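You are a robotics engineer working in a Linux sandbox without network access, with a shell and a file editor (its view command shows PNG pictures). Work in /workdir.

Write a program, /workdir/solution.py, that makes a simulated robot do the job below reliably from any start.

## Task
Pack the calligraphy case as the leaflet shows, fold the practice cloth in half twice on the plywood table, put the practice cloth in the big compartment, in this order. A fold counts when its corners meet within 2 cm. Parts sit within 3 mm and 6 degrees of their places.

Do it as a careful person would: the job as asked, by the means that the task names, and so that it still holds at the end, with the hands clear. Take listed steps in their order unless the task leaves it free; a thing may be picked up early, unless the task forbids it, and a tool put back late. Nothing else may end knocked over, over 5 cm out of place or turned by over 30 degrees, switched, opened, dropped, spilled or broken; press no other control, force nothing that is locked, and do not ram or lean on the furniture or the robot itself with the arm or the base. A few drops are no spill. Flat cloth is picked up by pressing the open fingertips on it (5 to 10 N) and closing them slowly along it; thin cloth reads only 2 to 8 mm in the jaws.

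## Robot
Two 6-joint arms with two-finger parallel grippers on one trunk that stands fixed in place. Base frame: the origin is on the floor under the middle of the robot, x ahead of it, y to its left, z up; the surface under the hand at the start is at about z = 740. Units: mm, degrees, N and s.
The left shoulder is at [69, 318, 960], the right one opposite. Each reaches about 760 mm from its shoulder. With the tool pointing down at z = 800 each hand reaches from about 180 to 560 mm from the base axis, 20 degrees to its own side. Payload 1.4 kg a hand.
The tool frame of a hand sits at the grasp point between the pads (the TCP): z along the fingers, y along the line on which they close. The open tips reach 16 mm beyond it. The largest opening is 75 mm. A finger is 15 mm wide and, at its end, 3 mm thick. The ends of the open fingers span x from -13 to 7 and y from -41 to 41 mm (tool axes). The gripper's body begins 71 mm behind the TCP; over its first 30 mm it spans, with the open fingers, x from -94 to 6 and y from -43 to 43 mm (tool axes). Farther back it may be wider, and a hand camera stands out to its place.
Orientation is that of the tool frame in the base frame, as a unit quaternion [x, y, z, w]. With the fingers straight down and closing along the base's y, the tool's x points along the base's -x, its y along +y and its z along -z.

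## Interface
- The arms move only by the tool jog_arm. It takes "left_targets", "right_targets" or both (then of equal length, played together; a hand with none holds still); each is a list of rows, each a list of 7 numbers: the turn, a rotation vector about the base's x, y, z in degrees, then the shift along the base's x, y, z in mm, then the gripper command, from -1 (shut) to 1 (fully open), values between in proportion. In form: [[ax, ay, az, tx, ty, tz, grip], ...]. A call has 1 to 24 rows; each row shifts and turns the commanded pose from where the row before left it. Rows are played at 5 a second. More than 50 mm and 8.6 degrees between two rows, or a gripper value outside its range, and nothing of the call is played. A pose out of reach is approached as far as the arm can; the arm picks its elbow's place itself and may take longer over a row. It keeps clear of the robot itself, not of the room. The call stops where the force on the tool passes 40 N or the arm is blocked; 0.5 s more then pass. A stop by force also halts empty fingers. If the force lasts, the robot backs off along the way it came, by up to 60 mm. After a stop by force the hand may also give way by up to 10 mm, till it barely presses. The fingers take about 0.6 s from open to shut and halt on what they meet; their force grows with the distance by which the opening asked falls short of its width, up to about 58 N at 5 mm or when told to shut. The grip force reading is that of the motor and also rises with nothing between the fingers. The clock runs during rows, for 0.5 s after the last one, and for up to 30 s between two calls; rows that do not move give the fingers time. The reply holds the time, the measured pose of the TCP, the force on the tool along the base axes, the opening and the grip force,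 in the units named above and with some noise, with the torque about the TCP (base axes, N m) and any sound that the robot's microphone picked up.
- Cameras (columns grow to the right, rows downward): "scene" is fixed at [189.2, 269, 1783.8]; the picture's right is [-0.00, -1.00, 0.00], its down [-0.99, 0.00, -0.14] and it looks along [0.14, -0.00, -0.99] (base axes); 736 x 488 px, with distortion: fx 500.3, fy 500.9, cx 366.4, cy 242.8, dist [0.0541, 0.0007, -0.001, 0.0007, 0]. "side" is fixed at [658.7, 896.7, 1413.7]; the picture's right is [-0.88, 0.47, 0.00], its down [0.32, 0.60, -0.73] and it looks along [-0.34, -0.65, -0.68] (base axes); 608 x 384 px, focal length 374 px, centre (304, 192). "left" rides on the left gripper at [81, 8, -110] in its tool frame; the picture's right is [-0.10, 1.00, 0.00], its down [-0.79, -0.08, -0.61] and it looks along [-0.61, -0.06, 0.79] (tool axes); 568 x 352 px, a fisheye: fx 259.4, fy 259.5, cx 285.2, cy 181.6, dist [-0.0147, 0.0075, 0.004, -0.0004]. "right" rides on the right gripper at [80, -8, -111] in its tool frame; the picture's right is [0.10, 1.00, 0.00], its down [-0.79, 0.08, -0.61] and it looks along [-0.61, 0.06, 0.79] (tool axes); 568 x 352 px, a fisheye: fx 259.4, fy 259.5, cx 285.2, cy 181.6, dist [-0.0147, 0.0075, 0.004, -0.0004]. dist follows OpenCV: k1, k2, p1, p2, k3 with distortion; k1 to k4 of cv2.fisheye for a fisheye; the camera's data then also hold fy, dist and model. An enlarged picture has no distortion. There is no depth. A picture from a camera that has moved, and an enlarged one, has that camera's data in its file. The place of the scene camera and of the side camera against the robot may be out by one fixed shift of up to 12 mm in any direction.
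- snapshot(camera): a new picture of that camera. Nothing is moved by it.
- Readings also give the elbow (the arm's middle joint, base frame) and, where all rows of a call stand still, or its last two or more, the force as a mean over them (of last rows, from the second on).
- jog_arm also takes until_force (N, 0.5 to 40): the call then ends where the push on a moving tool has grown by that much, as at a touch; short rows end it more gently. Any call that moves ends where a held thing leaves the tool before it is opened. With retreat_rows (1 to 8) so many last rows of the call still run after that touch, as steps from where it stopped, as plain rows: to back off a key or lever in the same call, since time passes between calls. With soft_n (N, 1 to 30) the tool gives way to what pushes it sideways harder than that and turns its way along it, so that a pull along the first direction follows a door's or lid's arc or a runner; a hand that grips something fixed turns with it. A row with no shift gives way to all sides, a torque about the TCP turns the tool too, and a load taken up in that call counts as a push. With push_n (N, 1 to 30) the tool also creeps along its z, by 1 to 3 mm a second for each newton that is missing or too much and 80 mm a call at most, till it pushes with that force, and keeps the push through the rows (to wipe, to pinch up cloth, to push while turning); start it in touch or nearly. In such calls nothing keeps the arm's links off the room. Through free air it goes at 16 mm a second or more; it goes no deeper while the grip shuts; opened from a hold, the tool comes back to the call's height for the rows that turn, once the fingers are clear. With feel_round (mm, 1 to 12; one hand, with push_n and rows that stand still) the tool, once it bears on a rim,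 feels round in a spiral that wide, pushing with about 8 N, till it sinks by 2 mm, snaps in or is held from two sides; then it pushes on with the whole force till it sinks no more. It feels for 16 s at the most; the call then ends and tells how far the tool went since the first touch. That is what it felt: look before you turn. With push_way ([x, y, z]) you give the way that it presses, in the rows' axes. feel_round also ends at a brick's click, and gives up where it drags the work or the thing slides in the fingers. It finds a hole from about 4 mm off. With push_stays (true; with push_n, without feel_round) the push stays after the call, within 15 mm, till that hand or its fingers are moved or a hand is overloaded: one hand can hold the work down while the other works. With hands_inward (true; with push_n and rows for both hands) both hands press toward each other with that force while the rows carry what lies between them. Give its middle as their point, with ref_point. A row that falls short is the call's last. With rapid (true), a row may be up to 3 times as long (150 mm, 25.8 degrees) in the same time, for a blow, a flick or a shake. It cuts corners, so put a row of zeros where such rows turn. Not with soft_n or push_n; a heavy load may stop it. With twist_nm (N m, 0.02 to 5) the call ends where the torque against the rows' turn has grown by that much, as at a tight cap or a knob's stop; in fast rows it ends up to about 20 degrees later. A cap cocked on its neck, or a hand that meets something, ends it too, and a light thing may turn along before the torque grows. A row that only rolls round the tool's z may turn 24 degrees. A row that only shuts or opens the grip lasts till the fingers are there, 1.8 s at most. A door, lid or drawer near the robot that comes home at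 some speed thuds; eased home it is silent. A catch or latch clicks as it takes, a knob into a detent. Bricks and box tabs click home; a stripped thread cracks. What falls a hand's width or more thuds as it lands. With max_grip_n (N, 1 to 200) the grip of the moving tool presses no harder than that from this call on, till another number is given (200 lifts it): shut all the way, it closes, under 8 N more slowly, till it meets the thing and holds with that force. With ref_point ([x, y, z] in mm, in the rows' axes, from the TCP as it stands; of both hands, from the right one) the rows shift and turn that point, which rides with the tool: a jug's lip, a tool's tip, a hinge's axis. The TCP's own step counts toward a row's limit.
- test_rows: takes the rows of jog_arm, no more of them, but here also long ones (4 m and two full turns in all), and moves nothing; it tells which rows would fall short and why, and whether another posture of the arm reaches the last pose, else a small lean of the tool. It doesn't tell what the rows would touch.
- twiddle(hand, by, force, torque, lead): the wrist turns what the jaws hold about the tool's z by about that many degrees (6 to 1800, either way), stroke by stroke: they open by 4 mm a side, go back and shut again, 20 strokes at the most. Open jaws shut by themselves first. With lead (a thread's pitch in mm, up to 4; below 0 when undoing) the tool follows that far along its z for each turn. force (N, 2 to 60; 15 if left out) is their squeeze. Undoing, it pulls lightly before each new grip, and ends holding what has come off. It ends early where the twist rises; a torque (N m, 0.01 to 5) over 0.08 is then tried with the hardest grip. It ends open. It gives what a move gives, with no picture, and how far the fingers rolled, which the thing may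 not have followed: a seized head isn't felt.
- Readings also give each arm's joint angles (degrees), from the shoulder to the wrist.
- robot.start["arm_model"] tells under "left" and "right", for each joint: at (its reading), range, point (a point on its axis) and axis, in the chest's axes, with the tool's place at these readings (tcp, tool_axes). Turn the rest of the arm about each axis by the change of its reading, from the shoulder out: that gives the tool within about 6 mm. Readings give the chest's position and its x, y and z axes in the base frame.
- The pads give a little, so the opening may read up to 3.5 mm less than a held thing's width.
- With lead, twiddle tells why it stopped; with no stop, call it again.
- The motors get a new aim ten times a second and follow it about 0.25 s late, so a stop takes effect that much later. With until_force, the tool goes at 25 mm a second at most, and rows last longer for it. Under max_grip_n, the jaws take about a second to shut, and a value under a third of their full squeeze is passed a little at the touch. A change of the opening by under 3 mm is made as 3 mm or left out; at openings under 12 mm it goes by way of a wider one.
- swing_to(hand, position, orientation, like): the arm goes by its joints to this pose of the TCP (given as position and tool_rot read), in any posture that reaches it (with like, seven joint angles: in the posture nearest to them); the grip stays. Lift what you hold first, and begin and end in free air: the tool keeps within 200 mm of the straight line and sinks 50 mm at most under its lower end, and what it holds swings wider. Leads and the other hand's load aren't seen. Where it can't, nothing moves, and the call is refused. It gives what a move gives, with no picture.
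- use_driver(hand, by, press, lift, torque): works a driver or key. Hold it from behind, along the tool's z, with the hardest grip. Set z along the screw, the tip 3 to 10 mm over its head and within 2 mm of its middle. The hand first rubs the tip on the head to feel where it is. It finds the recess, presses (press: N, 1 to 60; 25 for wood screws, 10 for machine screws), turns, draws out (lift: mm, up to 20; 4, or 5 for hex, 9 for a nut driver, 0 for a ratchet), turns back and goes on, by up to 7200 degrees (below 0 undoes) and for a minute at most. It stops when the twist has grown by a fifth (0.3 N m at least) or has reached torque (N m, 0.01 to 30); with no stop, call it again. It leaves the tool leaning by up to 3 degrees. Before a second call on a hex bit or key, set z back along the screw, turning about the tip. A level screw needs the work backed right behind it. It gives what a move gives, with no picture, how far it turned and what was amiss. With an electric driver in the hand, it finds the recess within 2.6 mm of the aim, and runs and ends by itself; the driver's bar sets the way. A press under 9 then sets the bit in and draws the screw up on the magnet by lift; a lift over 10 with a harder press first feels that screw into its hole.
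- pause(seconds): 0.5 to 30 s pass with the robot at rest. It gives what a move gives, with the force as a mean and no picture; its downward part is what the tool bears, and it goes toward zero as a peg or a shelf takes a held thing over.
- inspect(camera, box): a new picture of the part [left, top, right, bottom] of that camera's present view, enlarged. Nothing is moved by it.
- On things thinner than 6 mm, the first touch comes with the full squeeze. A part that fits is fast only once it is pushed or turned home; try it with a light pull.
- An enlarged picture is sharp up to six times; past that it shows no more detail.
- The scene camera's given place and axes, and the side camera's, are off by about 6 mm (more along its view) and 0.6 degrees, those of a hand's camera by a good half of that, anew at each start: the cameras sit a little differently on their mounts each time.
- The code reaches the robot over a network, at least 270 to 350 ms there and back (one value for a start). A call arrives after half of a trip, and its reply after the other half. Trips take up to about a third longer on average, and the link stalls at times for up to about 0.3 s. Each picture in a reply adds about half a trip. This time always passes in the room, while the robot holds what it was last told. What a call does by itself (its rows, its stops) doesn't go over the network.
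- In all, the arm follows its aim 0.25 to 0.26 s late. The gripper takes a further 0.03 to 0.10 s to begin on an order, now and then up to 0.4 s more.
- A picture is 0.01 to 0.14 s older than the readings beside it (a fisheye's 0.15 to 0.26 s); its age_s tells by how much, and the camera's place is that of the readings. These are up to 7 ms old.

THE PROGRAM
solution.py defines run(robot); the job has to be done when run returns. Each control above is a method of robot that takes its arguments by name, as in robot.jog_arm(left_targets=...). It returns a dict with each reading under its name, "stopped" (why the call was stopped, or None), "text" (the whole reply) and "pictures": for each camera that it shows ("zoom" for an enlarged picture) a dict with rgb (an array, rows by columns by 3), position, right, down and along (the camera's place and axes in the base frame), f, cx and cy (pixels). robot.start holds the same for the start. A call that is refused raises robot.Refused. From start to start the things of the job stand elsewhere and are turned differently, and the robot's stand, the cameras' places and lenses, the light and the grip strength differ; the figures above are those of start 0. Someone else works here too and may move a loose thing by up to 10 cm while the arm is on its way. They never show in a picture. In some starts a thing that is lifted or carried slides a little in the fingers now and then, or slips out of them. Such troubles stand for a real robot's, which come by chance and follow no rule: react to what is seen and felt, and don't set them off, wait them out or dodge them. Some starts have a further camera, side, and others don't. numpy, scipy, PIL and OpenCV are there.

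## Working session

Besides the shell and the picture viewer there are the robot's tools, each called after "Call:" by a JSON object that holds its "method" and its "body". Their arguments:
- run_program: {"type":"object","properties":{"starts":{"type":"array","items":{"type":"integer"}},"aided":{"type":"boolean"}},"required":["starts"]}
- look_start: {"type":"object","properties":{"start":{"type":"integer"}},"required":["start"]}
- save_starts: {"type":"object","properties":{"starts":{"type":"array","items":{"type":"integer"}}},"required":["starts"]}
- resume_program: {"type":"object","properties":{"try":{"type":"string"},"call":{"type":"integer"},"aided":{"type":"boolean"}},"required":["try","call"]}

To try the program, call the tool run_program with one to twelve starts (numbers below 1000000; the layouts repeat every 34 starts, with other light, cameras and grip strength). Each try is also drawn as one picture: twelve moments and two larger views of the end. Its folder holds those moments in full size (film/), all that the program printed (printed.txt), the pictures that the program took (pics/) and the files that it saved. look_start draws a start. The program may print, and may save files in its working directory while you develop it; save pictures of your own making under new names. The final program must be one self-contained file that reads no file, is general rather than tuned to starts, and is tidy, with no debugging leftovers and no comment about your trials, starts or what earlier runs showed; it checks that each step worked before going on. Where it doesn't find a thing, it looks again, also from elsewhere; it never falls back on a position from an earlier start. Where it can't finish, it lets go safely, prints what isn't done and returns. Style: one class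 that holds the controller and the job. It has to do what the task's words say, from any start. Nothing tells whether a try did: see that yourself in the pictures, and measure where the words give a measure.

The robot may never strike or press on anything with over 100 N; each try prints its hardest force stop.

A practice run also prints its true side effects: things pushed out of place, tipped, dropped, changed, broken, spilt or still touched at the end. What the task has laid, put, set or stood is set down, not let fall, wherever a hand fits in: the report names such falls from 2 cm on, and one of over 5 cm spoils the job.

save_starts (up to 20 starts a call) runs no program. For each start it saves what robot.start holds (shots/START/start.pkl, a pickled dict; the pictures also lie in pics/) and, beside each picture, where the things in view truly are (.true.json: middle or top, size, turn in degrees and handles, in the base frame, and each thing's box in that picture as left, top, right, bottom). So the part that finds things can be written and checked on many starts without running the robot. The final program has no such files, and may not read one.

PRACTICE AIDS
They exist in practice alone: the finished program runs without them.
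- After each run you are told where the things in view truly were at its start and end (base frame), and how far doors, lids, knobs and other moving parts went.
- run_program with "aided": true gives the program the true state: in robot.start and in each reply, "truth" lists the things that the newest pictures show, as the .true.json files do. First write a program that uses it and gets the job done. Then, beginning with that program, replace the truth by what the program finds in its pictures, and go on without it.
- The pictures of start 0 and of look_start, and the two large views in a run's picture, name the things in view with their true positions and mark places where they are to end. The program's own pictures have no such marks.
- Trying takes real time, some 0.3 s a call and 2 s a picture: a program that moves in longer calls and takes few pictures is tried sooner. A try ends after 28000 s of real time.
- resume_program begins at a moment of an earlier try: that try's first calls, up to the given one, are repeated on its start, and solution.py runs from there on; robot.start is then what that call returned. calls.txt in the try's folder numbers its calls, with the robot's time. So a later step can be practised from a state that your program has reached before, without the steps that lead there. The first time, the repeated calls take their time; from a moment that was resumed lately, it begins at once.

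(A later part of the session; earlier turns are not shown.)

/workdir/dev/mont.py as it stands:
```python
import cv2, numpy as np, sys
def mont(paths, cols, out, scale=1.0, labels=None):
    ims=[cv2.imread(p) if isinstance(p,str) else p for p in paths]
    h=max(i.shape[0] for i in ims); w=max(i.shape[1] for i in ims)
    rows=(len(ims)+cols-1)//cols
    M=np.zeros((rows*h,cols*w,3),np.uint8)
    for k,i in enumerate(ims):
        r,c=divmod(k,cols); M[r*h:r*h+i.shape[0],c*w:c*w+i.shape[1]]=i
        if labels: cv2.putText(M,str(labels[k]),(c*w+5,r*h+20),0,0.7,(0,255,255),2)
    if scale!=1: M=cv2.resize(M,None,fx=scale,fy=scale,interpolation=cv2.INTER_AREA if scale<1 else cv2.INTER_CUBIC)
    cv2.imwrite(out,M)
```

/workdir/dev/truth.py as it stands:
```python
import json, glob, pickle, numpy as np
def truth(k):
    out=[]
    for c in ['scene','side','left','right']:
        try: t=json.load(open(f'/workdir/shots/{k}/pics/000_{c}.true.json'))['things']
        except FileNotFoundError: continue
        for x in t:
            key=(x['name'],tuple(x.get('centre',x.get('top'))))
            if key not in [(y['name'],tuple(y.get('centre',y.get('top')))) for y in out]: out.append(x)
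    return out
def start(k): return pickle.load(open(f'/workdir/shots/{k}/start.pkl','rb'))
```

Call:
{"method": "run_program", "body": {"starts": [1]}}

```text
start 1: the program ran to its end; ended at 7 s after 8 calls; force stops 0; side effects: none; picture: runs/003_start1/film.png
truly, at the start (base frame, mm): beige writing brush middle [413.0, 428.0, 764.0], turned -90.0 degrees; brass paperweight middle [324.0, 514.0, 755.0], turned 175.0 degrees; brown writing brush middle [413.0, 388.0, 764.0], turned -90.0 degrees; brass paperweight middle [436.0, 490.0, 758.0], turned 83.0 degrees; ink stone middle [263.0, 242.0, 758.0], turned 175.0 degrees; black ink bottle middle [401.0, 340.0, 782.0], turned 24.0 degrees; stone seal middle [563.0, 237.0, 768.0], turned 34.0 degrees; seal paste pot middle [546.0, 291.0, 760.0], turned -90.0 degrees; ink stone cover middle [423.0, 244.0, 755.0], turned 174.0 degrees; paste pot cover middle [548.0, 367.0, 763.0], turned -90.0 degrees; practice cloth middle [414.0, 69.0, 741.0], its own corners [[240.0, 214.0, 741.0], [237.0, -60.0, 741.0], [580.0, -68.0, 741.0], [583.0, 205.0, 741.0]], 100% lying open; plywood table top [598.0, 55.0, 740.0], turned 90.0 degrees; big compartment top [398.0, -195.0, 744.0], turned -90.0 degrees; calligraphy parts board middle [413.0, 375.0, 750.0], turned -90.0 degrees; calligraphy case middle [398.0, -290.0, 753.0], turned -90.0 degrees
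truly, at the end (base frame, mm): beige writing brush middle [413.0, 428.0, 764.0], turned -90.0 degrees; brass paperweight middle [324.0, 514.0, 755.0], turned 175.0 degrees; brown writing brush middle [413.0, 388.0, 764.0], turned -90.0 degrees; brass paperweight middle [436.0, 490.0, 758.0], turned 83.0 degrees; ink stone middle [263.0, 242.0, 758.0], turned 175.0 degrees; black ink bottle middle [401.0, 340.0, 782.0], turned 24.0 degrees; stone seal middle [563.0, 237.0, 768.0], turned 34.0 degrees; seal paste pot middle [546.0, 291.0, 760.0], turned -90.0 degrees; ink stone cover middle [423.0, 244.0, 755.0], turned 174.0 degrees; paste pot cover middle [548.0, 367.0, 763.0], turned -90.0 degrees; practice cloth middle [414.0, 69.0, 741.0], its own corners [[240.0, 214.0, 741.0], [237.0, -60.0, 741.0], [580.0, -68.0, 741.0], [583.0, 205.0, 741.0]], 100% lying open; plywood table top [598.0, 55.0, 740.0], turned 90.0 degrees; big compartment top [398.0, -195.0, 744.0], turned -90.0 degrees; calligraphy case middle [398.0, -290.0, 753.0], turned -90.0 degrees; calligraphy parts board middle [413.0, 375.0, 750.0], turned -90.0 degrees; blue letter tile middle [438.0, -639.0, 780.0], turned -90.0 degrees
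, 'along': array([ 0.2869,  0.0444, -0.9569]), 'f': 3701.3, 'cx': -19.9, 'cy': 1370.9, 'age_s': 0.028, 'rgb': (486, 736, 3)}
5.69 times; it has an f, cx and cy of its own dict_keys(['stopped', 'text', '5.69 times; it has an f, cx and cy of its own', 'pictures'])
{'position': array([ -10.8,   14.9, 2106.9]), 'right': array([ 0.1529, -0.9882,  0.    ]), 'down': array([-0.9457, -0.1463, -0.2903]), 'along': array([ 0.2869,  0.0444, -0.9569]), 'f': 3696.6, 'cx': 489.2, 'cy': 1370.1, 'age_s': 0.02, 'rgb': (486, 736, 3)}
5.67 times; it has an f, cx and cy of its own dict_keys(['stopped', 'text', '5.67 times; it has an f, cx and cy of its own', 'pictures'])
{'position': array([ -10.8,   14.9, 2106.9]), 'right': array([ 0.1529, -0.9882,  0.    ]), 'down': array([-0.9457, -0.1463, -0.2903]), 'along': array([ 0.2869,  0.0444, -0.9569]), 'f': 3687.4, 'cx': 488.9, 'cy': 1032.1, 'age_s': 0.028, 'rgb': (486, 736, 3)}
5.68 times; it has an f, cx and cy of its own dict_keys(['stopped', 'text', '5.68 times; it has an f, cx and cy of its own', 'pictures'])
{'position': array([ -10.8,   14.9, 2106.9]), 'right': array([ 0.1529, -0.9882,  0.    ]), 'down': array([-0.9457, -0.1463, -0.2903]), 'along': array([ 0.2869,  0.0444, -0.9569]), 'f': 3692.0, 'cx': -20.3, 'cy': 920.1, 'age_s': 0.037, 'rgb': (486, 736, 3)}
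3.25 times; it has an f, cx and cy of its own dict_keys(['stopped', 'text', '3.25 times; it has an f, cx and cy of its own', 'pictures'])
{'position': array([ -10.8,   14.9, 2106.9]), 'right': array([ 0.1529, -0.9882,  0.    ]), 'down': array([-0.9457, -0.1463, -0.2903]), 'along': array([ 0.2869,  0.0444, -0.9569]), 'f': 2112.6, 'cx': -191.8, 'cy': 171.2, 'age_s': 0.033, 'rgb': (486, 736, 3)}
6.11 times; it has an f, cx and cy of its own dict_keys(['stopped', 'text', '6.11 times; it has an f, cx and cy of its own', 'pictures'])
{'position': array([ -10.8,   14.9, 2106.9]), 'right': array([ 0.1529, -0.9882,  0.    ]), 'down': array([-0.9457, -0.1463, -0.2903]), 'along': array([ 0.2869,  0.0444, -0.9569]), 'f': 3973.8, 'cx': -957.9, 'cy': 320.5, 'age_s': 0.045, 'rgb': (486, 736, 3)}
6.11 times; it has an f, cx and cy of its own dict_keys(['stopped', 'text', '6.11 times; it has an f, cx and cy of its own', 'pictures'])
{'position': array([ -10.8,   14.9, 2106.9]), 'right': array([ 0.1529, -0.9882,  0.    ]), 'down': array([-0.9457, -0.1463, -0.2903]), 'along': array([ 0.2869,  0.0444, -0.9569]), 'f': 3973.8, 'cx': -957.9, 'cy': -105.0, 'age_s': 0.033, 'rgb': (486, 736, 3)}
```

```bash
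cd /workdir; ls -R runs/003_start1 | head -60; head -40 runs/003_start1/printed.txt; cat runs/003_start1/calls.txt; python3 -c "
import sys,glob; sys.path.insert(0,'dev')
from mont import *
f=sorted(glob.glob('runs/003_start1/pics/*zoom*.png')); print(f)
mont([f[1],f[0],f[2],f[3]],2,'view/a.png')
mont(f[4:],2,'view/b.png')
"
```

```text
runs/003_start1:
calls.txt
film
film.png
pics
printed.txt
solution.py

runs/003_start1/film:
00_0s.png
01_0s.png
02_0s.png
03_5s.png
04_5s.png
05_5s.png
06_5s.png
07_5s.png
08_5s.png
09_7s.png
10_7s.png
11_7s.png

runs/003_start1/pics:
000_left.json
000_left.png
000_right.json
000_right.png
000_scene.json
000_scene.png
000_side.json
000_side.png
002_zoom.json
002_zoom.png
003_zoom.json
003_zoom.png
004_zoom.json
004_zoom.png
005_zoom.json
005_zoom.png
006_zoom.json
006_zoom.png
008_zoom.json
008_zoom.png
009_zoom.json
009_zoom.png
time_s: 2.7
left_position: [249.6, 589.2, 960.5]
left_tool_rot: [-0.006, 1.0, 0.006, 0.0]
left_contact_force: [0.4, 0.4, -0.7]
left_ft_torque: [0.02, 0.0, 0.02]
left_finger_gap: 74.9
left_gripper_force: 0.0
left_joint angles: [-50.9, 21.7, 0.0, 83.1, 74.6, 90.5, -50.2]
left_elbow: [134.2, 391.1, 1204.9]
right_position: [262.8, -406.9, 959.1]
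right_tool_rot: [0.01, 1.0, 0.001, -0.009]
right_contact_force: [-4.8, 2.1, -2.9]
right_ft_torque: [-0.01, 0.02, -0.11]
right_finger_gap: 74.9
right_gripper_force: 0.0
right_joint angles: [-23.4, 0.5, 0.0, 109.0, 71.4, 90.3, -22.4]
right_elbow: [81.1, -309.0, 1224.0]
right joints allow a turn about the tool's z of: [150.0, -90.0]
chest position: [0.1, 0.2, 960.1]
chest axes: [[1.0, 0.0, 0.0], [0.0, 1.0, 0.0], [0.0, 0.0, 1.0]]
dict_keys(['stopped', 'text', 'time_s', 'left_position', 'left_tool_rot', 'left_contact_force', 'left_ft_torque', 'left_finger_gap', 'left_gripper_force', 'left_joint angles', 'left_elbow', 'right_position', 'right_tool_rot', 'right_contact_force', 'right_ft_torque', 'right_finger_gap', 'right_gripper_force', 'right_joint angles', 'right_elbow', "right joints allow a turn about the tool's z of", 'chest position', 'chest axes', 'pictures']) dict_keys([])
5.70 times; it has an f, cx and cy of its own dict_keys(['stopped', 'text', '5.70 times; it has an f, cx and cy of its own', 'pictures'])
{'position': array([ -10.8,   14.9, 2106.9]), 'right': array([ 0.1529, -0.9882,  0.    ]), 'down': array([-0.9457, -0.1463, -0.2903]), 'along': array([ 0.2869,  0.0444, -0.9569]), 'f': 3701.3, 'cx': -19.9, 'cy': 1370.9, 'age_s': 0.028, 'rgb': (486, 736, 3)}
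5.69 times; it has an f, cx and cy of its own dict_keys(['stopped', 'text', '5.69 times; it has an f, cx and cy of its own', 'pictures'])
{'position': array([ -10.8,   14.9, 2106.9]), 'right': array([ 0.1529, -0.9882,  0.    ]), 'down': array([-0.9457, -0.1463, -0.2903]), 'along': array([ 0.2869,  0.0444, -0.9569]), 'f': 3696.6, 'cx': 489.2, 'cy': 1370.1, 'age_s': 0.02, 'rgb': (486, 736, 3)}
5.67 times; it has an f, cx and cy of its own dict_keys(['stopped', 'text', '5.67 times; it has an f, cx and cy of its own', 'pictures'])
{'position': array([ -10.8,   14.9, 2106.9]), 'right': array([ 0.1529, -0.9882,  0.    ]), 'down': array([-0.9457, -0.1463, -0.2903]), 'along': array([ 0.2869,  0.0444, -0.9569]), 'f': 3687.4, 'cx': 488.9, 'cy': 1032.1, 'age_s': 0.028, 'rgb': (486, 736, 3)}
5.68 times; it has an f, cx and cy of its own dict_keys(['stopped', 'text', '5.68 times; it has an f, cx and cy of its own', 'pictures'])
{'position': array([ -10.8,   14.9, 2106.9]), 'right': array([ 0.1529, -0.9882,  0.    ]), 'down': array([-0.9457, -0.1463, -0.2903]), 'along': array([ 0.2869,  0.0444, -0.9569]), 'f': 3692.0, 'cx': -20.3, 'cy': 920.1, 'age_s': 0.037, 'rgb': (486, 736, 3)}
3.25 times; it has an f, cx and cy of its own dict_keys(['stopped', 'text', '3.25 times; it has an f, cx and cy of its own', 'pictures'])
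{'position': array([ -10.8,   14.9, 2106.9]), 'right': array([ 0.1529, -0.9882,  0.    ]), 'down': array([-0.9457, -0.1463, -0.2903]), 'along': array([ 0.2869,  0.0444, -0.9569]), 'f': 2112.6, 'cx': -191.8, 'cy': 171.2, 'age_s': 0.033, 'rgb': (486, 736, 3)}
6.11 times; it has an f, cx and cy of its own dict_keys(['stopped', 'text', '6.11 times; it has an f, cx and cy of its own', 'pictures'])
{'position': array([ -10.8,   14.9, 2106.9]), 'right': array([ 0.1529, -0.9882,  0.    ]), 'down': array([-0.9457, -0.1463, -0.2903]), 'along': array([ 0.2869,  0.0444, -0.9569]), 'f': 3973.8, 'cx': -957.9, 'cy': 320.5, 'age_s': 0.045, 'rgb': (486, 736, 3)}
6.11 times; it has an f, cx and cy of its own dict_keys(['stopped', 'text', '6.11 times; it has an f, cx and cy of its own', 'pictures'])
{'position': array([ -10.8,   14.9, 2106.9]), 'right': array([ 0.1529, -0.9882,  0.    ]), 'down': array([-0.9457, -0.1463, -0.2903]), 'along': array([ 0.2869,  0.0444, -0.9569]), 'f': 3973.8, 'cx': -957.9, 'cy': -105.0, 'age_s': 0.033, 'rgb': (486, 736, 3)}
1 2.7 s jog_arm
2 3.1 s inspect
3 3.7 s inspect
4 4.3 s inspect
5 4.8 s inspect
6 5.3 s inspect
7 5.8 s inspect
8 6.4 s inspect
['runs/003_start1/pics/002_zoom.png', 'runs/003_start1/pics/003_zoom.png', 'runs/003_start1/pics/004_zoom.png', 'runs/003_start1/pics/005_zoom.png', 'runs/003_start1/pics/006_zoom.png', 'runs/003_start1/pics/008_zoom.png', 'runs/003_start1/pics/009_zoom.png']
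```

View /workdir/view/a.png

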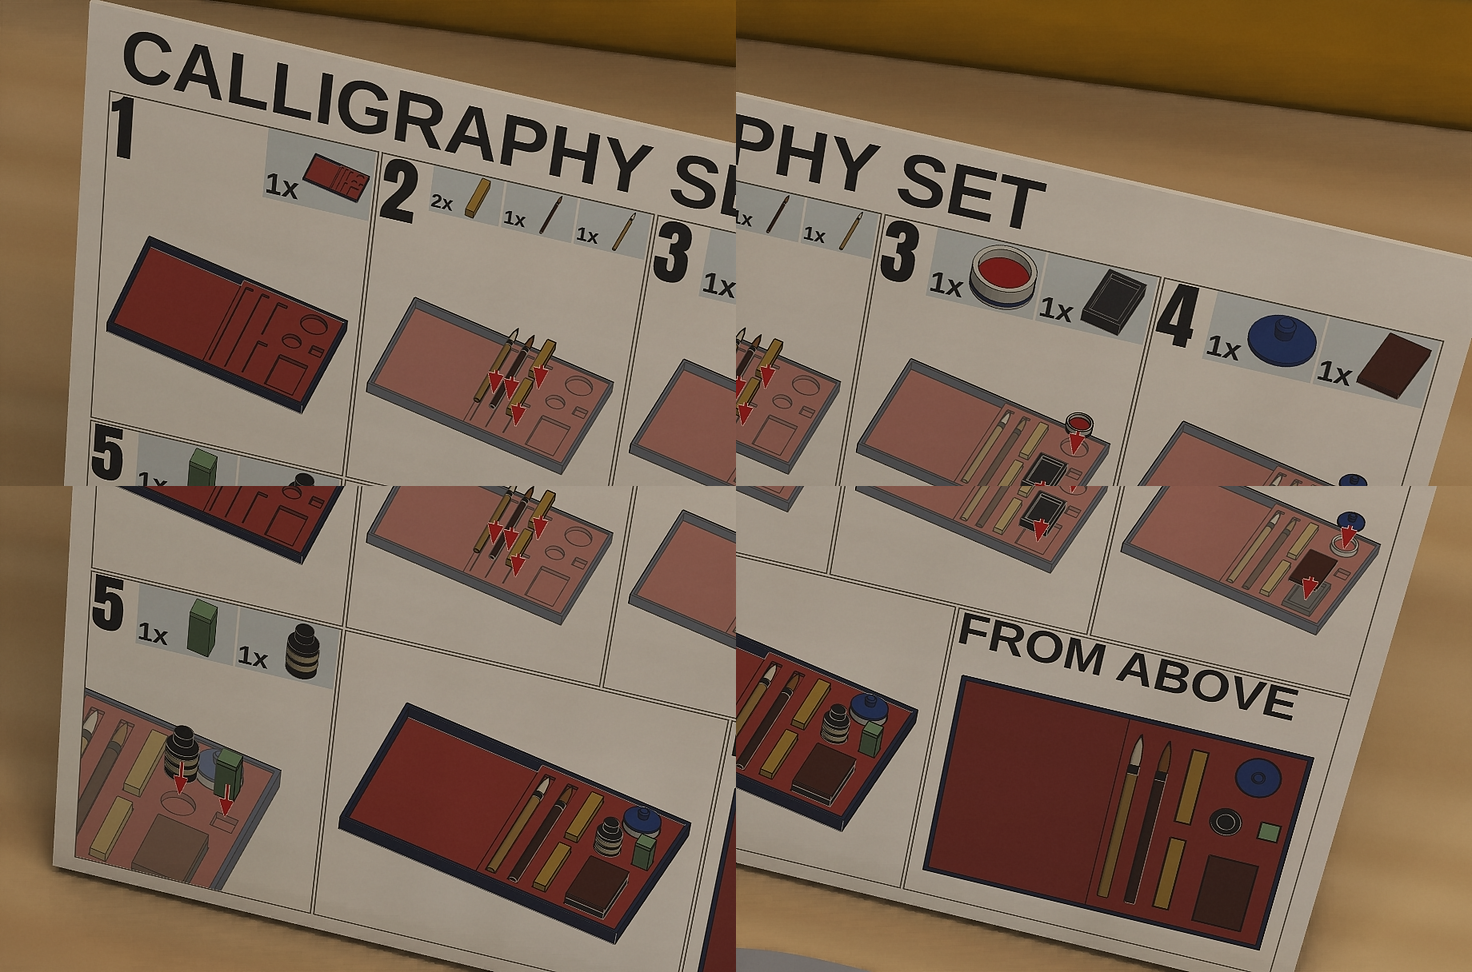

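View /workdir/view/b.png

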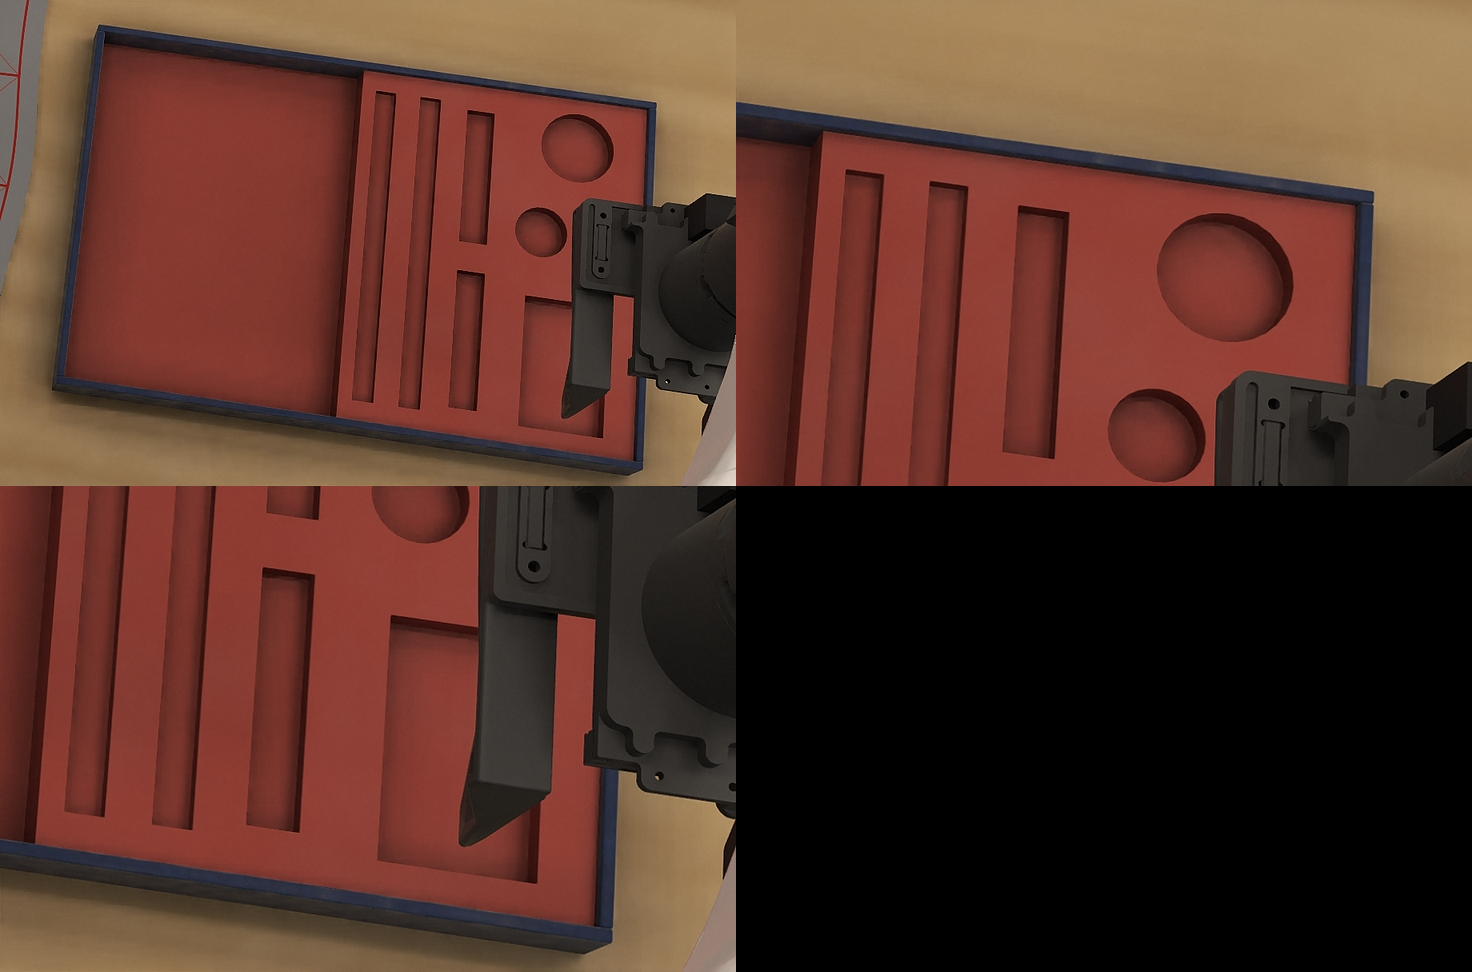

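```bash
cd /workdir; python3 -c "
import sys; sys.path.insert(0,'dev')
from truth import *
np.set_printoptions(precision=2,suppress=True,linewidth=200)
for k in [0,1,2,3,9,16,29]:
    s=start(k)
    print(k,s['left_position'],s['left_tool_rot'],s['right_position'],s['right_tool_rot'],s['chest position'],s['left_joint angles'],s['right_joint angles'])
from scipy.spatial.transform import Rotation as R
for k in [0,1,9]:
  for h in ['left','right']:
    m=start(k)['arm_model'][h]
    P=np.array(m['point']);A=np.array(m['axis']);q=np.array(m['at'])
    # undo to zero pose
    T=np.eye(4);T[:3,:3]=np.array(m['tool_axes']).T;T[:3,3]=m['tcp']
    P=P.copy();A=A.copy()
    z=np.array([0,0,0,90,90,90,0.])
    for j in range(6,-1,-1):
        if j==2: continue
        Rm=R.from_rotvec(A[j]/np.linalg.norm(A[j])*np.radians(z[j]-q[j])).as_matrix()
        for i in range(j+1,7): P[i]=P[j]+Rm@(P[i]-P[j]);A[i]=Rm@A[i]
        T[:3,3]=P[j]+Rm@(T[:3,3]-P[j]);T[:3,:3]=Rm@T[:3,:3]
    print(k,h,'P',P.tolist().__repr__()[:0],np.round(P,1).tolist(),'A',np.round(A,3).tolist(),np.round(T[:3],3).tolist())
for k in range(0,34,3):
    s=start(k)
    for h in ['left','right']:
        p=s['pictures'][h]; Rt=R.from_quat(s[h+'_tool_rot']).as_matrix()
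        print(k,h,Rt.T@(p['position']-s[h+'_position']),Rt.T@p['along'],Rt.T@p['right'],p['f'],p['cx'],p['cy'],p.get('model'),p['rgb'].shape)
"

```

```text
0 [182.7, 631.4, 960.1] [-0.008, 1.0, 0.006, -0.001] [270.0, 10.4, 959.9] [-0.01, 1.0, 0.003, 0.0] [-0.1, 0.1, 960.0] [-63.2, 21.6, 0.0, 83.4, 74.5, 90.4, -62.3] [50.7, 29.1, 0.0, 72.4, 78.2, 89.8, 49.6]
1 [249.7, 589.1, 960.5] [-0.006, 1.0, 0.006, 0.0] [269.1, -11.6, 959.7] [-0.009, 1.0, 0.005, -0.003] [0.1, 0.2, 960.1] [-50.9, 21.7, 0.0, 83.1, 74.6, 90.5, -50.2] [48.5, 24.9, 0.0, 78.8, 76.1, 89.3, 47.5]
2 [156.6, 536.7, 1021.8] [-0.005, 1.0, 0.004, -0.003] [269.7, 26.8, 959.4] [-0.008, 1.0, 0.0, 0.001] [0.1, -0.2, 959.9] [-59.0, 1.1, 0.0, 94.0, 84.6, 90.6, -58.4] [52.3, 32.6, 0.0, 67.2, 80.1, 90.0, 51.3]
3 [156.2, 536.0, 993.8] [-0.005, 1.0, 0.003, -0.003] [269.6, 10.4, 959.3] [-0.01, 1.0, 0.004, -0.002] [0.1, -0.1, 960.0] [-59.0, 0.5, 0.0, 101.0, 78.3, 90.5, -58.4] [50.6, 29.1, 0.0, 72.7, 78.0, 89.5, 49.5]
9 [195.8, 527.4, 990.1] [-0.004, 1.0, 0.003, -0.002] [269.2, -0.2, 959.2] [-0.01, 1.0, 0.003, -0.004] [0.0, 0.1, 959.9] [-51.6, 3.8, 0.0, 98.4, 77.7, 90.3, -51.1] [49.7, 27.3, 0.0, 75.4, 77.3, 89.4, 48.6]
16 [293.4, 405.6, 984.3] [0.002, 1.0, 0.006, -0.001] [270.2, 22.6, 959.1] [-0.009, 1.0, -0.001, 0.002] [0.1, 0.1, 959.9] [-20.5, 5.2, 0.0, 98.2, 76.5, 90.6, -20.7] [51.9, 31.9, 0.0, 68.3, 79.7, 90.2, 50.9]
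29 [155.6, 539.3, 994.8] [-0.006, 1.0, 0.001, -0.003] [270.4, 12.9, 983.8] [-0.01, 1.0, -0.001, 0.001] [0.0, 0.1, 959.8] [-59.6, 1.3, 0.0, 100.0, 78.8, 90.3, -58.9] [51.0, 30.7, 0.0, 64.7, 84.7, 90.1, 49.9]
0 left P  [[60.0, 300.0, -40.9], [79.9, 300.0, 0.0], [79.9, 300.0, 0.0], [80.0, 300.0, 264.0], [325.0, 300.0, 324.0], [364.5, 300.0, 250.0], [325.1, 300.0, 214.7]] A [[0.0, 0.0, -1.0], [0.0, 1.0, 0.0], [0.0, 0.0, 0.0], [0.0, 1.0, 0.0], [0.0, 1.0, 0.0], [1.0, 0.0, -0.0], [0.0, -0.0, 1.0]] [[-1.0, -0.0, -0.0, 280.996], [-0.0, 1.0, 0.0, 299.929], [0.0, 0.0, -1.0, 83.773]]
0 right P  [[60.0, -300.0, -40.9], [80.0, -299.9, 0.0], [80.0, -299.9, 0.0], [80.0, -300.0, 264.0], [324.9, -300.0, 324.1], [364.4, -300.0, 250.0], [325.0, -300.0, 214.8]] A [[0.0, 0.0, 1.0], [-0.0, 1.0, 0.0], [0.0, 0.0, 0.0], [-0.0, 1.0, -0.0], [-0.0, 1.0, -0.0], [-1.0, -0.0, -0.0], [0.0, 0.0, -1.0]] [[-1.0, -0.0, 0.0, 281.009], [-0.0, 1.0, 0.0, -299.999], [-0.0, 0.0, -1.0, 83.775]]
1 left P  [[60.0, 300.0, -40.9], [80.0, 300.0, 0.0], [80.0, 300.0, 0.0], [80.0, 300.0, 264.0], [325.0, 300.0, 324.0], [364.5, 300.0, 249.9], [325.0, 300.0, 214.7]] A [[0.0, 0.0, -1.0], [0.0, 1.0, 0.0], [0.0, 0.0, 0.0], [0.0, 1.0, -0.0], [0.0, 1.0, -0.0], [1.0, -0.0, -0.0], [0.0, 0.0, 1.0]] [[-1.0, 0.0, -0.0, 281.04], [0.0, 1.0, -0.0, 299.976], [0.0, -0.0, -1.0, 83.67]]
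1 right P  [[60.0, -300.0, -40.9], [80.0, -300.0, 0.0], [80.0, -300.0, 0.0], [80.1, -300.0, 264.0], [325.0, -300.0, 324.1], [364.4, -300.0, 250.0], [325.0, -300.0, 214.8]] A [[0.0, 0.0, 1.0], [0.0, 1.0, 0.0], [0.0, 0.0, 0.0], [0.0, 1.0, 0.0], [0.0, 1.0, 0.0], [-1.0, 0.0, 0.0], [-0.0, -0.0, -1.0]] [[-1.0, 0.0, -0.0, 280.958], [0.0, 1.0, -0.0, -300.007], [0.0, 0.0, -1.0, 83.748]]
9 left P  [[60.0, 300.0, -40.9], [80.0, 299.9, 0.0], [80.0, 299.9, 0.0], [80.0, 300.0, 264.0], [325.0, 300.0, 324.0], [364.5, 300.1, 250.0], [325.0, 300.0, 214.7]] A [[0.0, 0.0, -1.0], [-0.0, 1.0, 0.0], [0.0, 0.0, 0.0], [-0.0, 1.0, -0.0], [-0.0, 1.0, 0.0], [1.0, 0.0, -0.0], [0.0, -0.0, 1.0]] [[-1.0, -0.0, -0.0, 281.011], [-0.0, 1.0, 0.0, 299.977], [0.0, 0.0, -1.0, 83.638]]
9 right P  [[60.0, -300.0, -40.9], [80.0, -299.9, 0.0], [80.0, -299.9, 0.0], [80.1, -300.0, 264.0], [325.0, -300.0, 323.9], [364.6, -300.0, 250.0], [325.0, -300.0, 214.6]] A [[0.0, 0.0, 1.0], [-0.0, 1.0, 0.0], [0.0, 0.0, 0.0], [-0.0, 1.0, 0.0], [-0.0, 1.0, 0.0], [-1.0, -0.0, 0.0], [-0.0, 0.0, -1.0]] [[-1.0, 0.0, -0.0, 280.995], [0.0, 1.0, 0.0, -300.043], [-0.0, -0.0, -1.0, 83.678]]
0 left [  82.39    9.54 -110.24] [-0.61 -0.06  0.79] [-0.1  1.   0. ] 259.4 285.2 181.6 fisheye (352, 568, 3)
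0 right [  80.97   -7.52 -110.35] [-0.61  0.06  0.79] [0.1 1.  0. ] 259.4 285.2 181.6 fisheye (352, 568, 3)
3 left [  78.4     7.65 -110.79] [-0.61 -0.06  0.79] [-0.1  1.  -0. ] 259.4 285.2 181.6 fisheye (352, 568, 3)
3 right [  79.92   -7.82 -110.45] [-0.61  0.06  0.79] [ 0.1  1.  -0. ] 259.4 285.2 181.6 fisheye (352, 568, 3)
6 left [  81.33    6.47 -110.79] [-0.61 -0.06  0.79] [-0.1  1.   0. ] 259.4 285.2 181.6 fisheye (352, 568, 3)
6 right [  80.65   -8.13 -110.47] [-0.61  0.06  0.79] [ 0.1  1.  -0. ] 259.4 285.2 181.6 fisheye (352, 568, 3)
9 left [  79.3     6.6  -110.95] [-0.61 -0.06  0.79] [-0.1  1.   0. ] 259.4 285.2 181.6 fisheye (352, 568, 3)
9 right [  80.06   -7.85 -110.32] [-0.61  0.06  0.79] [0.1 1.  0. ] 259.4 285.2 181.6 fisheye (352, 568, 3)
12 left [  81.91    8.23 -110.89] [-0.61 -0.06  0.79] [-0.1  1.  -0. ] 259.4 285.2 181.6 fisheye (352, 568, 3)
12 right [  81.11   -8.02 -110.39] [-0.61  0.06  0.79] [ 0.1  1.  -0. ] 259.4 285.2 181.6 fisheye (352, 568, 3)
15 left [  82.05    8.65 -110.95] [-0.61 -0.06  0.79] [-0.1  1.  -0. ] 259.4 285.2 181.6 fisheye (352, 568, 3)
15 right [  80.75   -7.71 -109.94] [-0.61  0.06  0.79] [ 0.1  1.  -0. ] 259.4 285.2 181.6 fisheye (352, 568, 3)
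18 left [  79.32    9.03 -111.06] [-0.61 -0.06  0.79] [-0.1  1.   0. ] 259.4 285.2 181.6 fisheye (352, 568, 3)
18 right [  80.22   -7.54 -110.43] [-0.61  0.06  0.79] [0.1 1.  0. ] 259.4 285.2 181.6 fisheye (352, 568, 3)
21 left [  80.53    5.85 -110.84] [-0.61 -0.06  0.79] [-0.1  1.  -0. ] 259.4 285.2 181.6 fisheye (352, 568, 3)
21 right [  80.47   -8.48 -109.88] [-0.61  0.06  0.79] [0.1 1.  0. ] 259.4 285.2 181.6 fisheye (352, 568, 3)
24 left [  82.14    8.54 -110.82] [-0.61 -0.06  0.79] [-0.1  1.  -0. ] 259.4 285.2 181.6 fisheye (352, 568, 3)
24 right [  80.93   -7.81 -110.05] [-0.61  0.06  0.79] [0.1 1.  0. ] 259.4 285.2 181.6 fisheye (352, 568, 3)
27 left [  81.98    6.76 -110.87] [-0.61 -0.06  0.79] [-0.1  1.   0. ] 259.4 285.2 181.6 fisheye (352, 568, 3)
27 right [  80.5    -8.15 -110.39] [-0.61  0.06  0.79] [0.1 1.  0. ] 259.4 285.2 181.6 fisheye (352, 568, 3)
30 left [  80.84    6.27 -110.77] [-0.61 -0.06  0.79] [-0.1  1.   0. ] 259.4 285.2 181.6 fisheye (352, 568, 3)
30 right [  80.65   -8.37 -110.04] [-0.61  0.06  0.79] [0.1 1.  0. ] 259.4 285.2 181.6 fisheye (352, 568, 3)
33 left [  82.41    6.12 -109.32] [-0.61 -0.06  0.79] [-0.09  1.   -0.  ] 259.4 285.2 181.6 fisheye (352, 568, 3)
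33 right [  80.15   -8.4  -110.22] [-0.61  0.06  0.79] [ 0.1  1.  -0. ] 259.4 285.2 181.6 fisheye (352, 568, 3)
```

```bash
cd /workdir; cat > solution.py <<'E'
import numpy as np, cv2, pickle, os, time, sys
def run(robot):
    print(os.getcwd(), sys.version, os.cpu_count())
    s=robot.start
    t0=time.time()
    r=robot.swing_to(hand='right',position=[120,-560,1000],orientation=[0.5,0.866,0,0])
    print(r['text']); print(time.time()-t0)
    r=robot.swing_to(hand='left',position=[20,600,1000],orientation=[-0.5,0.866,0,0])
    print(r['text']); print(time.time()-t0)
    out=[]
    for cam in ['scene','side']:
        r=robot.snapshot(camera=cam); print('snap',time.time()-t0)
        tr=r['truth']
        out.append((cam,'full',r['pictures'][cam],tr))
        if isinstance(tr,dict): print(tr.keys()); 
        else: print(tr[:2])
        things=tr if isinstance(tr,list) else tr[cam]
        if isinstance(things,dict): things=things['things']
        H,W=r['pictures'][cam]['rgb'].shape[:2]
        for x in things:
            if 'box' not in x: continue
            b=x['box']
            if isinstance(b,dict): b=b.get(cam)
            if b is None: continue
            cx,cy=(b[0]+b[2])/2,(b[1]+b[3])/2
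            w=max((b[2]-b[0])*1.1,(b[3]-b[1])*1.1*W/H,W/6); h=w*H/W
            box=[int(max(0,cx-w/2)),int(max(0,cy-h/2)),int(min(W,cx+w/2)),int(min(H,cy+h/2))]
            z=robot.inspect(camera=cam,box=box)
            out.append((cam,x['name'],z['pictures']['zoom'],x))
        print(time.time()-t0)
    pickle.dump(out,open('survey.pkl','wb'))
E
```

```text
(no output)
```

Call:
{"method": "run_program", "body": {"starts": [15,31], "aided": true}}

```text
start 15: the program ran to its end; ended at 5 s after 4 calls; force stops 0; side effects: none; picture: runs/004_start15/film.png
truly, at the start (base frame, mm): beige writing brush middle [413.0, 578.0, 764.0], turned -90.0 degrees; brass paperweight middle [363.0, 654.0, 757.0], turned 5.0 degrees; brown writing brush middle [413.0, 538.0, 764.0], turned -90.0 degrees; brass paperweight middle [400.0, 647.0, 758.0], turned -1.0 degrees; ink stone middle [283.0, 415.0, 760.0], turned 43.0 degrees; black ink bottle middle [259.0, 604.0, 782.0], turned -31.0 degrees; stone seal middle [620.0, 612.0, 750.0], turned 29.0 degrees; seal paste pot middle [554.0, 386.0, 756.0], turned 71.0 degrees; ink stone cover middle [408.0, 455.0, 757.0], turned -90.0 degrees; paste pot cover middle [509.0, 467.0, 763.0], turned 70.0 degrees; practice cloth middle [414.0, 219.0, 741.0], its own corners [[240.0, 364.0, 741.0], [237.0, 90.0, 741.0], [580.0, 82.0, 741.0], [583.0, 355.0, 741.0]], 100% lying open; plywood table top [598.0, 205.0, 740.0], turned 90.0 degrees; big compartment top [398.0, -45.0, 744.0], turned -90.0 degrees; calligraphy parts board middle [413.0, 525.0, 750.0], turned -90.0 degrees; calligraphy case middle [398.0, -140.0, 753.0], turned -90.0 degrees
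truly, at the end (base frame, mm): beige writing brush middle [413.0, 578.0, 764.0], turned -90.0 degrees; brass paperweight middle [363.0, 654.0, 757.0], turned 5.0 degrees; brown writing brush middle [413.0, 538.0, 764.0], turned -90.0 degrees; brass paperweight middle [400.0, 647.0, 758.0], turned -1.0 degrees; ink stone middle [283.0, 415.0, 760.0], turned 43.0 degrees; black ink bottle middle [259.0, 604.0, 782.0], turned -31.0 degrees; stone seal middle [620.0, 612.0, 750.0], turned 29.0 degrees; seal paste pot middle [554.0, 386.0, 756.0], turned 71.0 degrees; ink stone cover middle [408.0, 455.0, 757.0], turned -90.0 degrees; paste pot cover middle [509.0, 467.0, 763.0], turned 70.0 degrees; practice cloth middle [414.0, 219.0, 741.0], its own corners [[240.0, 364.0, 741.0], [237.0, 90.0, 741.0], [580.0, 82.0, 741.0], [583.0, 355.0, 741.0]], 100% lying open; plywood table top [598.0, 205.0, 740.0], turned 90.0 degrees; big compartment top [398.0, -45.0, 744.0], turned -90.0 degrees; letter rail middle [371.0, -552.0, 759.0], turned -90.0 degrees; red letter tile middle [438.0, -573.0, 780.0], turned -90.0 degrees; orange letter tile middle [438.0, -531.0, 780.0], turned -90.0 degrees
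/workdir/runs/004_start15 3.13.15 (main, Aug  5 2026, 12:25:43) [GCC 15.3.0] 2
time_s: 2.4
left_position: [185.0, 627.1, 959.6]
left_tool_rot: [-0.005, 1.0, 0.006, -0.001]
left_contact_force: [-0.1, 0.0, -0.7]
left_ft_torque: [0.0, 0.01, -0.01]
left_finger_gap: 75.0
left_gripper_force: 0.2
left_joint angles: [-62.5, 20.8, 0.0, 84.5, 74.1, 90.5, -61.9]
left_elbow: [113.0, 401.1, 1206.9]
right_position: [120.5, -565.5, 997.6]
right_tool_rot: [0.509, 0.861, -0.008, -0.002]
right_contact_force: [1.9, -6.4, 2.6]
right_ft_torque: [-0.1, 0.04, -0.07]
right_finger_gap: 75.0
right_gripper_force: 0.0
right_joint angles: [-74.5, 9.1, 0.0, 90.8, 79.8, 90.9, -13.3]
right_elbow: [76.1, -358.9, 1221.2]
chest position: [0.1, -0.0, 960.0]
chest axes: [[1.0, -0.0001, 0.0], [0.0001, 1.0, 0.0], [0.0, 0.0, 1.0]]
1.3878211975097656
time_s: 3.9
left_position: [15.7, 601.9, 992.2]
left_tool_rot: [-0.486, 0.874, -0.006, -0.005]
left_contact_force: [-0.9, -0.7, -2.5]
left_ft_torque: [0.05, 0.06, -0.02]
left_finger_gap: 75.0
left_gripper_force: 0.1
left_joint angles: [-93.5, 15.8, 0.0, 83.9, 81.1, 90.2, -35.3]
left_elbow: [54.0, 392.0, 1214.0]
right_position: [120.7, -564.4, 997.7]
right_tool_rot: [0.504, 0.864, -0.003, -0.001]
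right_contact_force: [1.7, -4.4, 2.0]
right_ft_torque: [-0.04, 0.0, -0.09]
right_finger_gap: 75.0
right_gripper_force: 0.0
right_joint angles: [-74.6, 9.1, 0.0, 90.8, 80.0, 90.4, -14.1]
right_elbow: [76.1, -358.9, 1221.2]
chest position: [0.1, -0.0, 960.0]
chest axes: [[1.0, 0.0001, 0.0], [-0.0001, 1.0, 0.0], [0.0, 0.0, 1.0]]
2.202652931213379
snap 3.1261584758758545
[{'name': 'beige writing brush', 'centre': [413.0, 578.0, 764.0], 'size': [12.0, 12.0, 210.0], 'yaw': -90.0, 'tilt': 90, 'foot_top_z': [757.0, 771.0]}, {'name': 'brass paperweight', 'centre': [363.0, 654.0, 757.0], 'size': [16.0, 90.0, 18.0], 'yaw': 5.0, 'tilt': 10, 'foot_top_z': [740.0, 773.0]}]
3.126284122467041
snap 3.9459285736083984
[{'name': 'beige writing brush', 'centre': [413.0, 578.0, 764.0], 'size': [12.0, 12.0, 210.0], 'yaw': -90.0, 'tilt': 90, 'foot_top_z': [757.0, 771.0]}, {'name': 'brass paperweight', 'centre': [363.0, 654.0, 757.0], 'size': [16.0, 90.0, 18.0], 'yaw': 5.0, 'tilt': 10, 'foot_top_z': [740.0, 773.0]}]
3.9460270404815674

start 31: the program ran to its end; ended at 5 s after 4 calls; force stops 0; side effects: none; picture: runs/004_start31/film.png
truly, at the start (base frame, mm): beige writing brush middle [463.0, 578.0, 764.0], turned -90.0 degrees; brass paperweight middle [453.0, 642.0, 758.0], turned 39.0 degrees; brown writing brush middle [463.0, 538.0, 764.0], turned -90.0 degrees; brass paperweight middle [345.0, 668.0, 749.0], turned 84.0 degrees; ink stone middle [289.0, 487.0, 758.0], turned 0.0 degrees; black ink bottle middle [551.0, 694.0, 756.0], turned -2.0 degrees; stone seal middle [495.0, 407.0, 777.0], turned 136.0 degrees; seal paste pot middle [633.0, 602.0, 759.0], turned -9.0 degrees; ink stone cover middle [618.0, 428.0, 757.0], turned 1.0 degrees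; paste pot cover middle [598.0, 517.0, 763.0], turned -90.0 degrees; practice cloth middle [464.0, 219.0, 741.0], its own corners [[290.0, 363.0, 741.0], [288.0, 91.0, 741.0], [630.0, 83.0, 741.0], [630.0, 354.0, 749.0]], 100% lying open; plywood table top [648.0, 205.0, 740.0], turned 90.0 degrees; big compartment top [448.0, -45.0, 744.0], turned -90.0 degrees; calligraphy case middle [448.0, -140.0, 753.0], turned -90.0 degrees; calligraphy parts board middle [463.0, 525.0, 750.0], turned -90.0 degrees
truly, at the end (base frame, mm): beige writing brush middle [463.0, 578.0, 764.0], turned -90.0 degrees; brass paperweight middle [453.0, 642.0, 758.0], turned 39.0 degrees; brown writing brush middle [463.0, 538.0, 764.0], turned -90.0 degrees; brass paperweight middle [345.0, 668.0, 749.0], turned 84.0 degrees; ink stone middle [289.0, 487.0, 758.0], turned 0.0 degrees; black ink bottle middle [551.0, 694.0, 756.0], turned -2.0 degrees; stone seal middle [495.0, 407.0, 777.0], turned 136.0 degrees; seal paste pot middle [633.0, 602.0, 759.0], turned -9.0 degrees; ink stone cover middle [618.0, 428.0, 757.0], turned 1.0 degrees; paste pot cover middle [598.0, 517.0, 763.0], turned -90.0 degrees; practice cloth middle [464.0, 219.0, 741.0], its own corners [[290.0, 363.0, 741.0], [288.0, 91.0, 741.0], [630.0, 83.0, 741.0], [630.0, 354.0, 749.0]], 100% lying open; plywood table top [648.0, 205.0, 740.0], turned 90.0 degrees; big compartment top [448.0, -45.0, 744.0], turned -90.0 degrees; letter rail middle [421.0, -552.0, 759.0], turned -90.0 degrees; red letter tile middle [488.0, -573.0, 780.0], turned -90.0 degrees; orange letter tile middle [488.0, -531.0, 780.0], turned -90.0 degrees
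/workdir/runs/004_start31 3.13.15 (main, Aug  5 2026, 12:25:43) [GCC 15.3.0] 2
time_s: 2.4
left_position: [186.1, 626.2, 958.3]
left_tool_rot: [-0.005, 1.0, 0.005, 0.002]
left_contact_force: [-0.5, 0.0, 0.0]
left_ft_torque: [0.0, 0.06, -0.01]
left_finger_gap: 75.0
left_gripper_force: 0.1
left_joint angles: [-62.4, 20.8, 0.0, 84.9, 73.8, 90.1, -61.8]
left_elbow: [113.2, 401.1, 1207.0]
right_position: [121.0, -565.1, 997.8]
right_tool_rot: [0.509, 0.861, -0.004, -0.003]
right_contact_force: [2.7, -5.0, 2.6]
right_ft_torque: [-0.08, 0.04, -0.07]
right_finger_gap: 75.0
right_gripper_force: 0.0
right_joint angles: [-74.5, 9.4, 0.0, 90.4, 80.2, 90.6, -13.3]
right_elbow: [77.1, -360.9, 1219.9]
chest position: [0.1, -0.1, 960.0]
chest axes: [[1.0, -0.0002, 0.0], [0.0002, 1.0, 0.0], [0.0, 0.0, 1.0]]
3.086972713470459
time_s: 3.7
left_position: [15.6, 603.0, 992.4]
left_tool_rot: [-0.486, 0.874, -0.001, -0.004]
left_contact_force: [-1.8, -0.8, -3.1]
left_ft_torque: [0.08, 0.01, -0.05]
left_finger_gap: 75.0
left_gripper_force: 0.1
left_joint angles: [-93.4, 15.6, 0.0, 84.1, 80.7, 90.4, -35.3]
left_elbow: [55.0, 391.1, 1213.9]
right_position: [120.7, -565.1, 997.9]
right_tool_rot: [0.504, 0.864, -0.003, -0.002]
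right_contact_force: [2.0, -5.4, 2.1]
right_ft_torque: [-0.03, 0.04, -0.09]
right_finger_gap: 75.0
right_gripper_force: 0.1
right_joint angles: [-74.6, 9.4, 0.0, 90.4, 80.2, 90.4, -14.1]
right_elbow: [77.1, -360.9, 1219.9]
chest position: [0.1, -0.1, 960.0]
chest axes: [[1.0, 0.0001, 0.0], [-0.0001, 1.0, 0.0], [0.0, 0.0, 1.0]]
4.176216125488281
snap 5.19376540184021
[{'name': 'beige writing brush', 'centre': [463.0, 578.0, 764.0], 'size': [12.0, 12.0, 210.0], 'yaw': -90.0, 'tilt': 90, 'foot_top_z': [757.0, 771.0]}, {'name': 'brass paperweight', 'centre': [453.0, 642.0, 758.0], 'size': [16.0, 90.0, 18.0], 'yaw': 39.0, 'tilt': 0, 'foot_top_z': [749.0, 767.0]}]
5.1938841342926025
snap 5.756462574005127
[{'name': 'beige writing brush', 'centre': [463.0, 578.0, 764.0], 'size': [12.0, 12.0, 210.0], 'yaw': -90.0, 'tilt': 90, 'foot_top_z': [757.0, 771.0]}, {'name': 'brass paperweight', 'centre': [453.0, 642.0, 758.0], 'size': [16.0, 90.0, 18.0], 'yaw': 39.0, 'tilt': 0, 'foot_top_z': [749.0, 767.0]}]
5.756579399108887
```

```bash
cd /workdir; ls runs runs/*15
```

```text
runs:
003_start1
004_start15
004_start31

runs/004_start15:
calls.txt
film
film.png
pics
printed.txt
solution.py
survey.pkl
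```

```bash
cd /workdir; cat > dev/cam.py <<'E'
import numpy as np, cv2
from scipy.spatial.transform import Rotation as Rot
def axes(p): return np.array([p['right'],p['down'],p['along']],float)
def proj_c(p,X):
    X=np.asarray(X,float); x,y,z=X[...,0],X[...,1],X[...,2]
    m=p.get('model'); f=p['f']; fy=p.get('fy',f)
    if m=='fisheye':
        r=np.hypot(x,y)+1e-12; t=np.arctan2(r,z); k=p['dist']; t2=t*t
        s=t*(1+t2*(k[0]+t2*(k[1]+t2*(k[2]+t2*k[3]))))/r; u,v=x*s,y*s
    else:
        u,v=x/z,y/z
        if m=='radial':
            k1,k2,p1,p2,k3=p['dist']; r2=u*u+v*v; s=1+r2*(k1+r2*(k2+r2*k3))
            u,v=u*s+2*p1*u*v+p2*(r2+2*u*u), v*s+p1*(r2+2*v*v)+2*p2*u*v
    return np.stack([f*u+p['cx'],fy*v+p['cy']],-1)
def proj(p,P): return proj_c(p,(np.asarray(P,float)-p['position'])@axes(p).T)
def box_at(p,uv,w):
    H,W=p['rgb'].shape[:2]; h=w*H/W
    l=np.clip(uv[0]-w/2,0,W-w); t=np.clip(uv[1]-h/2,0,H-h)
    return [int(round(l)),int(round(t)),int(round(l+w)),int(round(t+h))]
E
cat > solution.py <<'E'
import numpy as np, cv2, pickle, os, time, sys
sys.path.insert(0,'/workdir/dev')
from cam import *
def run(robot):
    t0=time.time()
    r=robot.swing_to(hand='right',position=[20,-600,1000],orientation=[0.5,0.866,0,0])
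    r=robot.swing_to(hand='left',position=[20,600,1000],orientation=[-0.5,0.866,0,0])
    out=[]
    for cam in ['scene','side']:
        r=robot.snapshot(camera=cam)
        p=r['pictures'][cam]
        out.append((cam,'full',p,r['truth']))
        H,W=p['rgb'].shape[:2]
        pts=[]
        for x in r['truth']:
            n=x['name']
            if n in('plywood table','big compartment') or 'letter' in n or 'leaflet' in n: continue
            c=np.array(x['centre'])
            if n=='calligraphy case':
                pts+=[(n,c+[dx,dy,0],W/6) for dx in(-65,65) for dy in (-95,95)]+[(n,c,W/3)]
            elif n in('practice cloth','calligraphy parts board'): pts.append((n,c,W/2.5))
            else: pts.append((n,c,W/6))
        for n,c,w in pts:
            z=robot.inspect(camera=cam,box=box_at(p,proj(p,c),w))
            out.append((cam,n,z['pictures']['zoom'],c))
    print(len(out),time.time()-t0)
    pickle.dump(out,open('survey.pkl','wb'))
E
```

```text
(no output)
```

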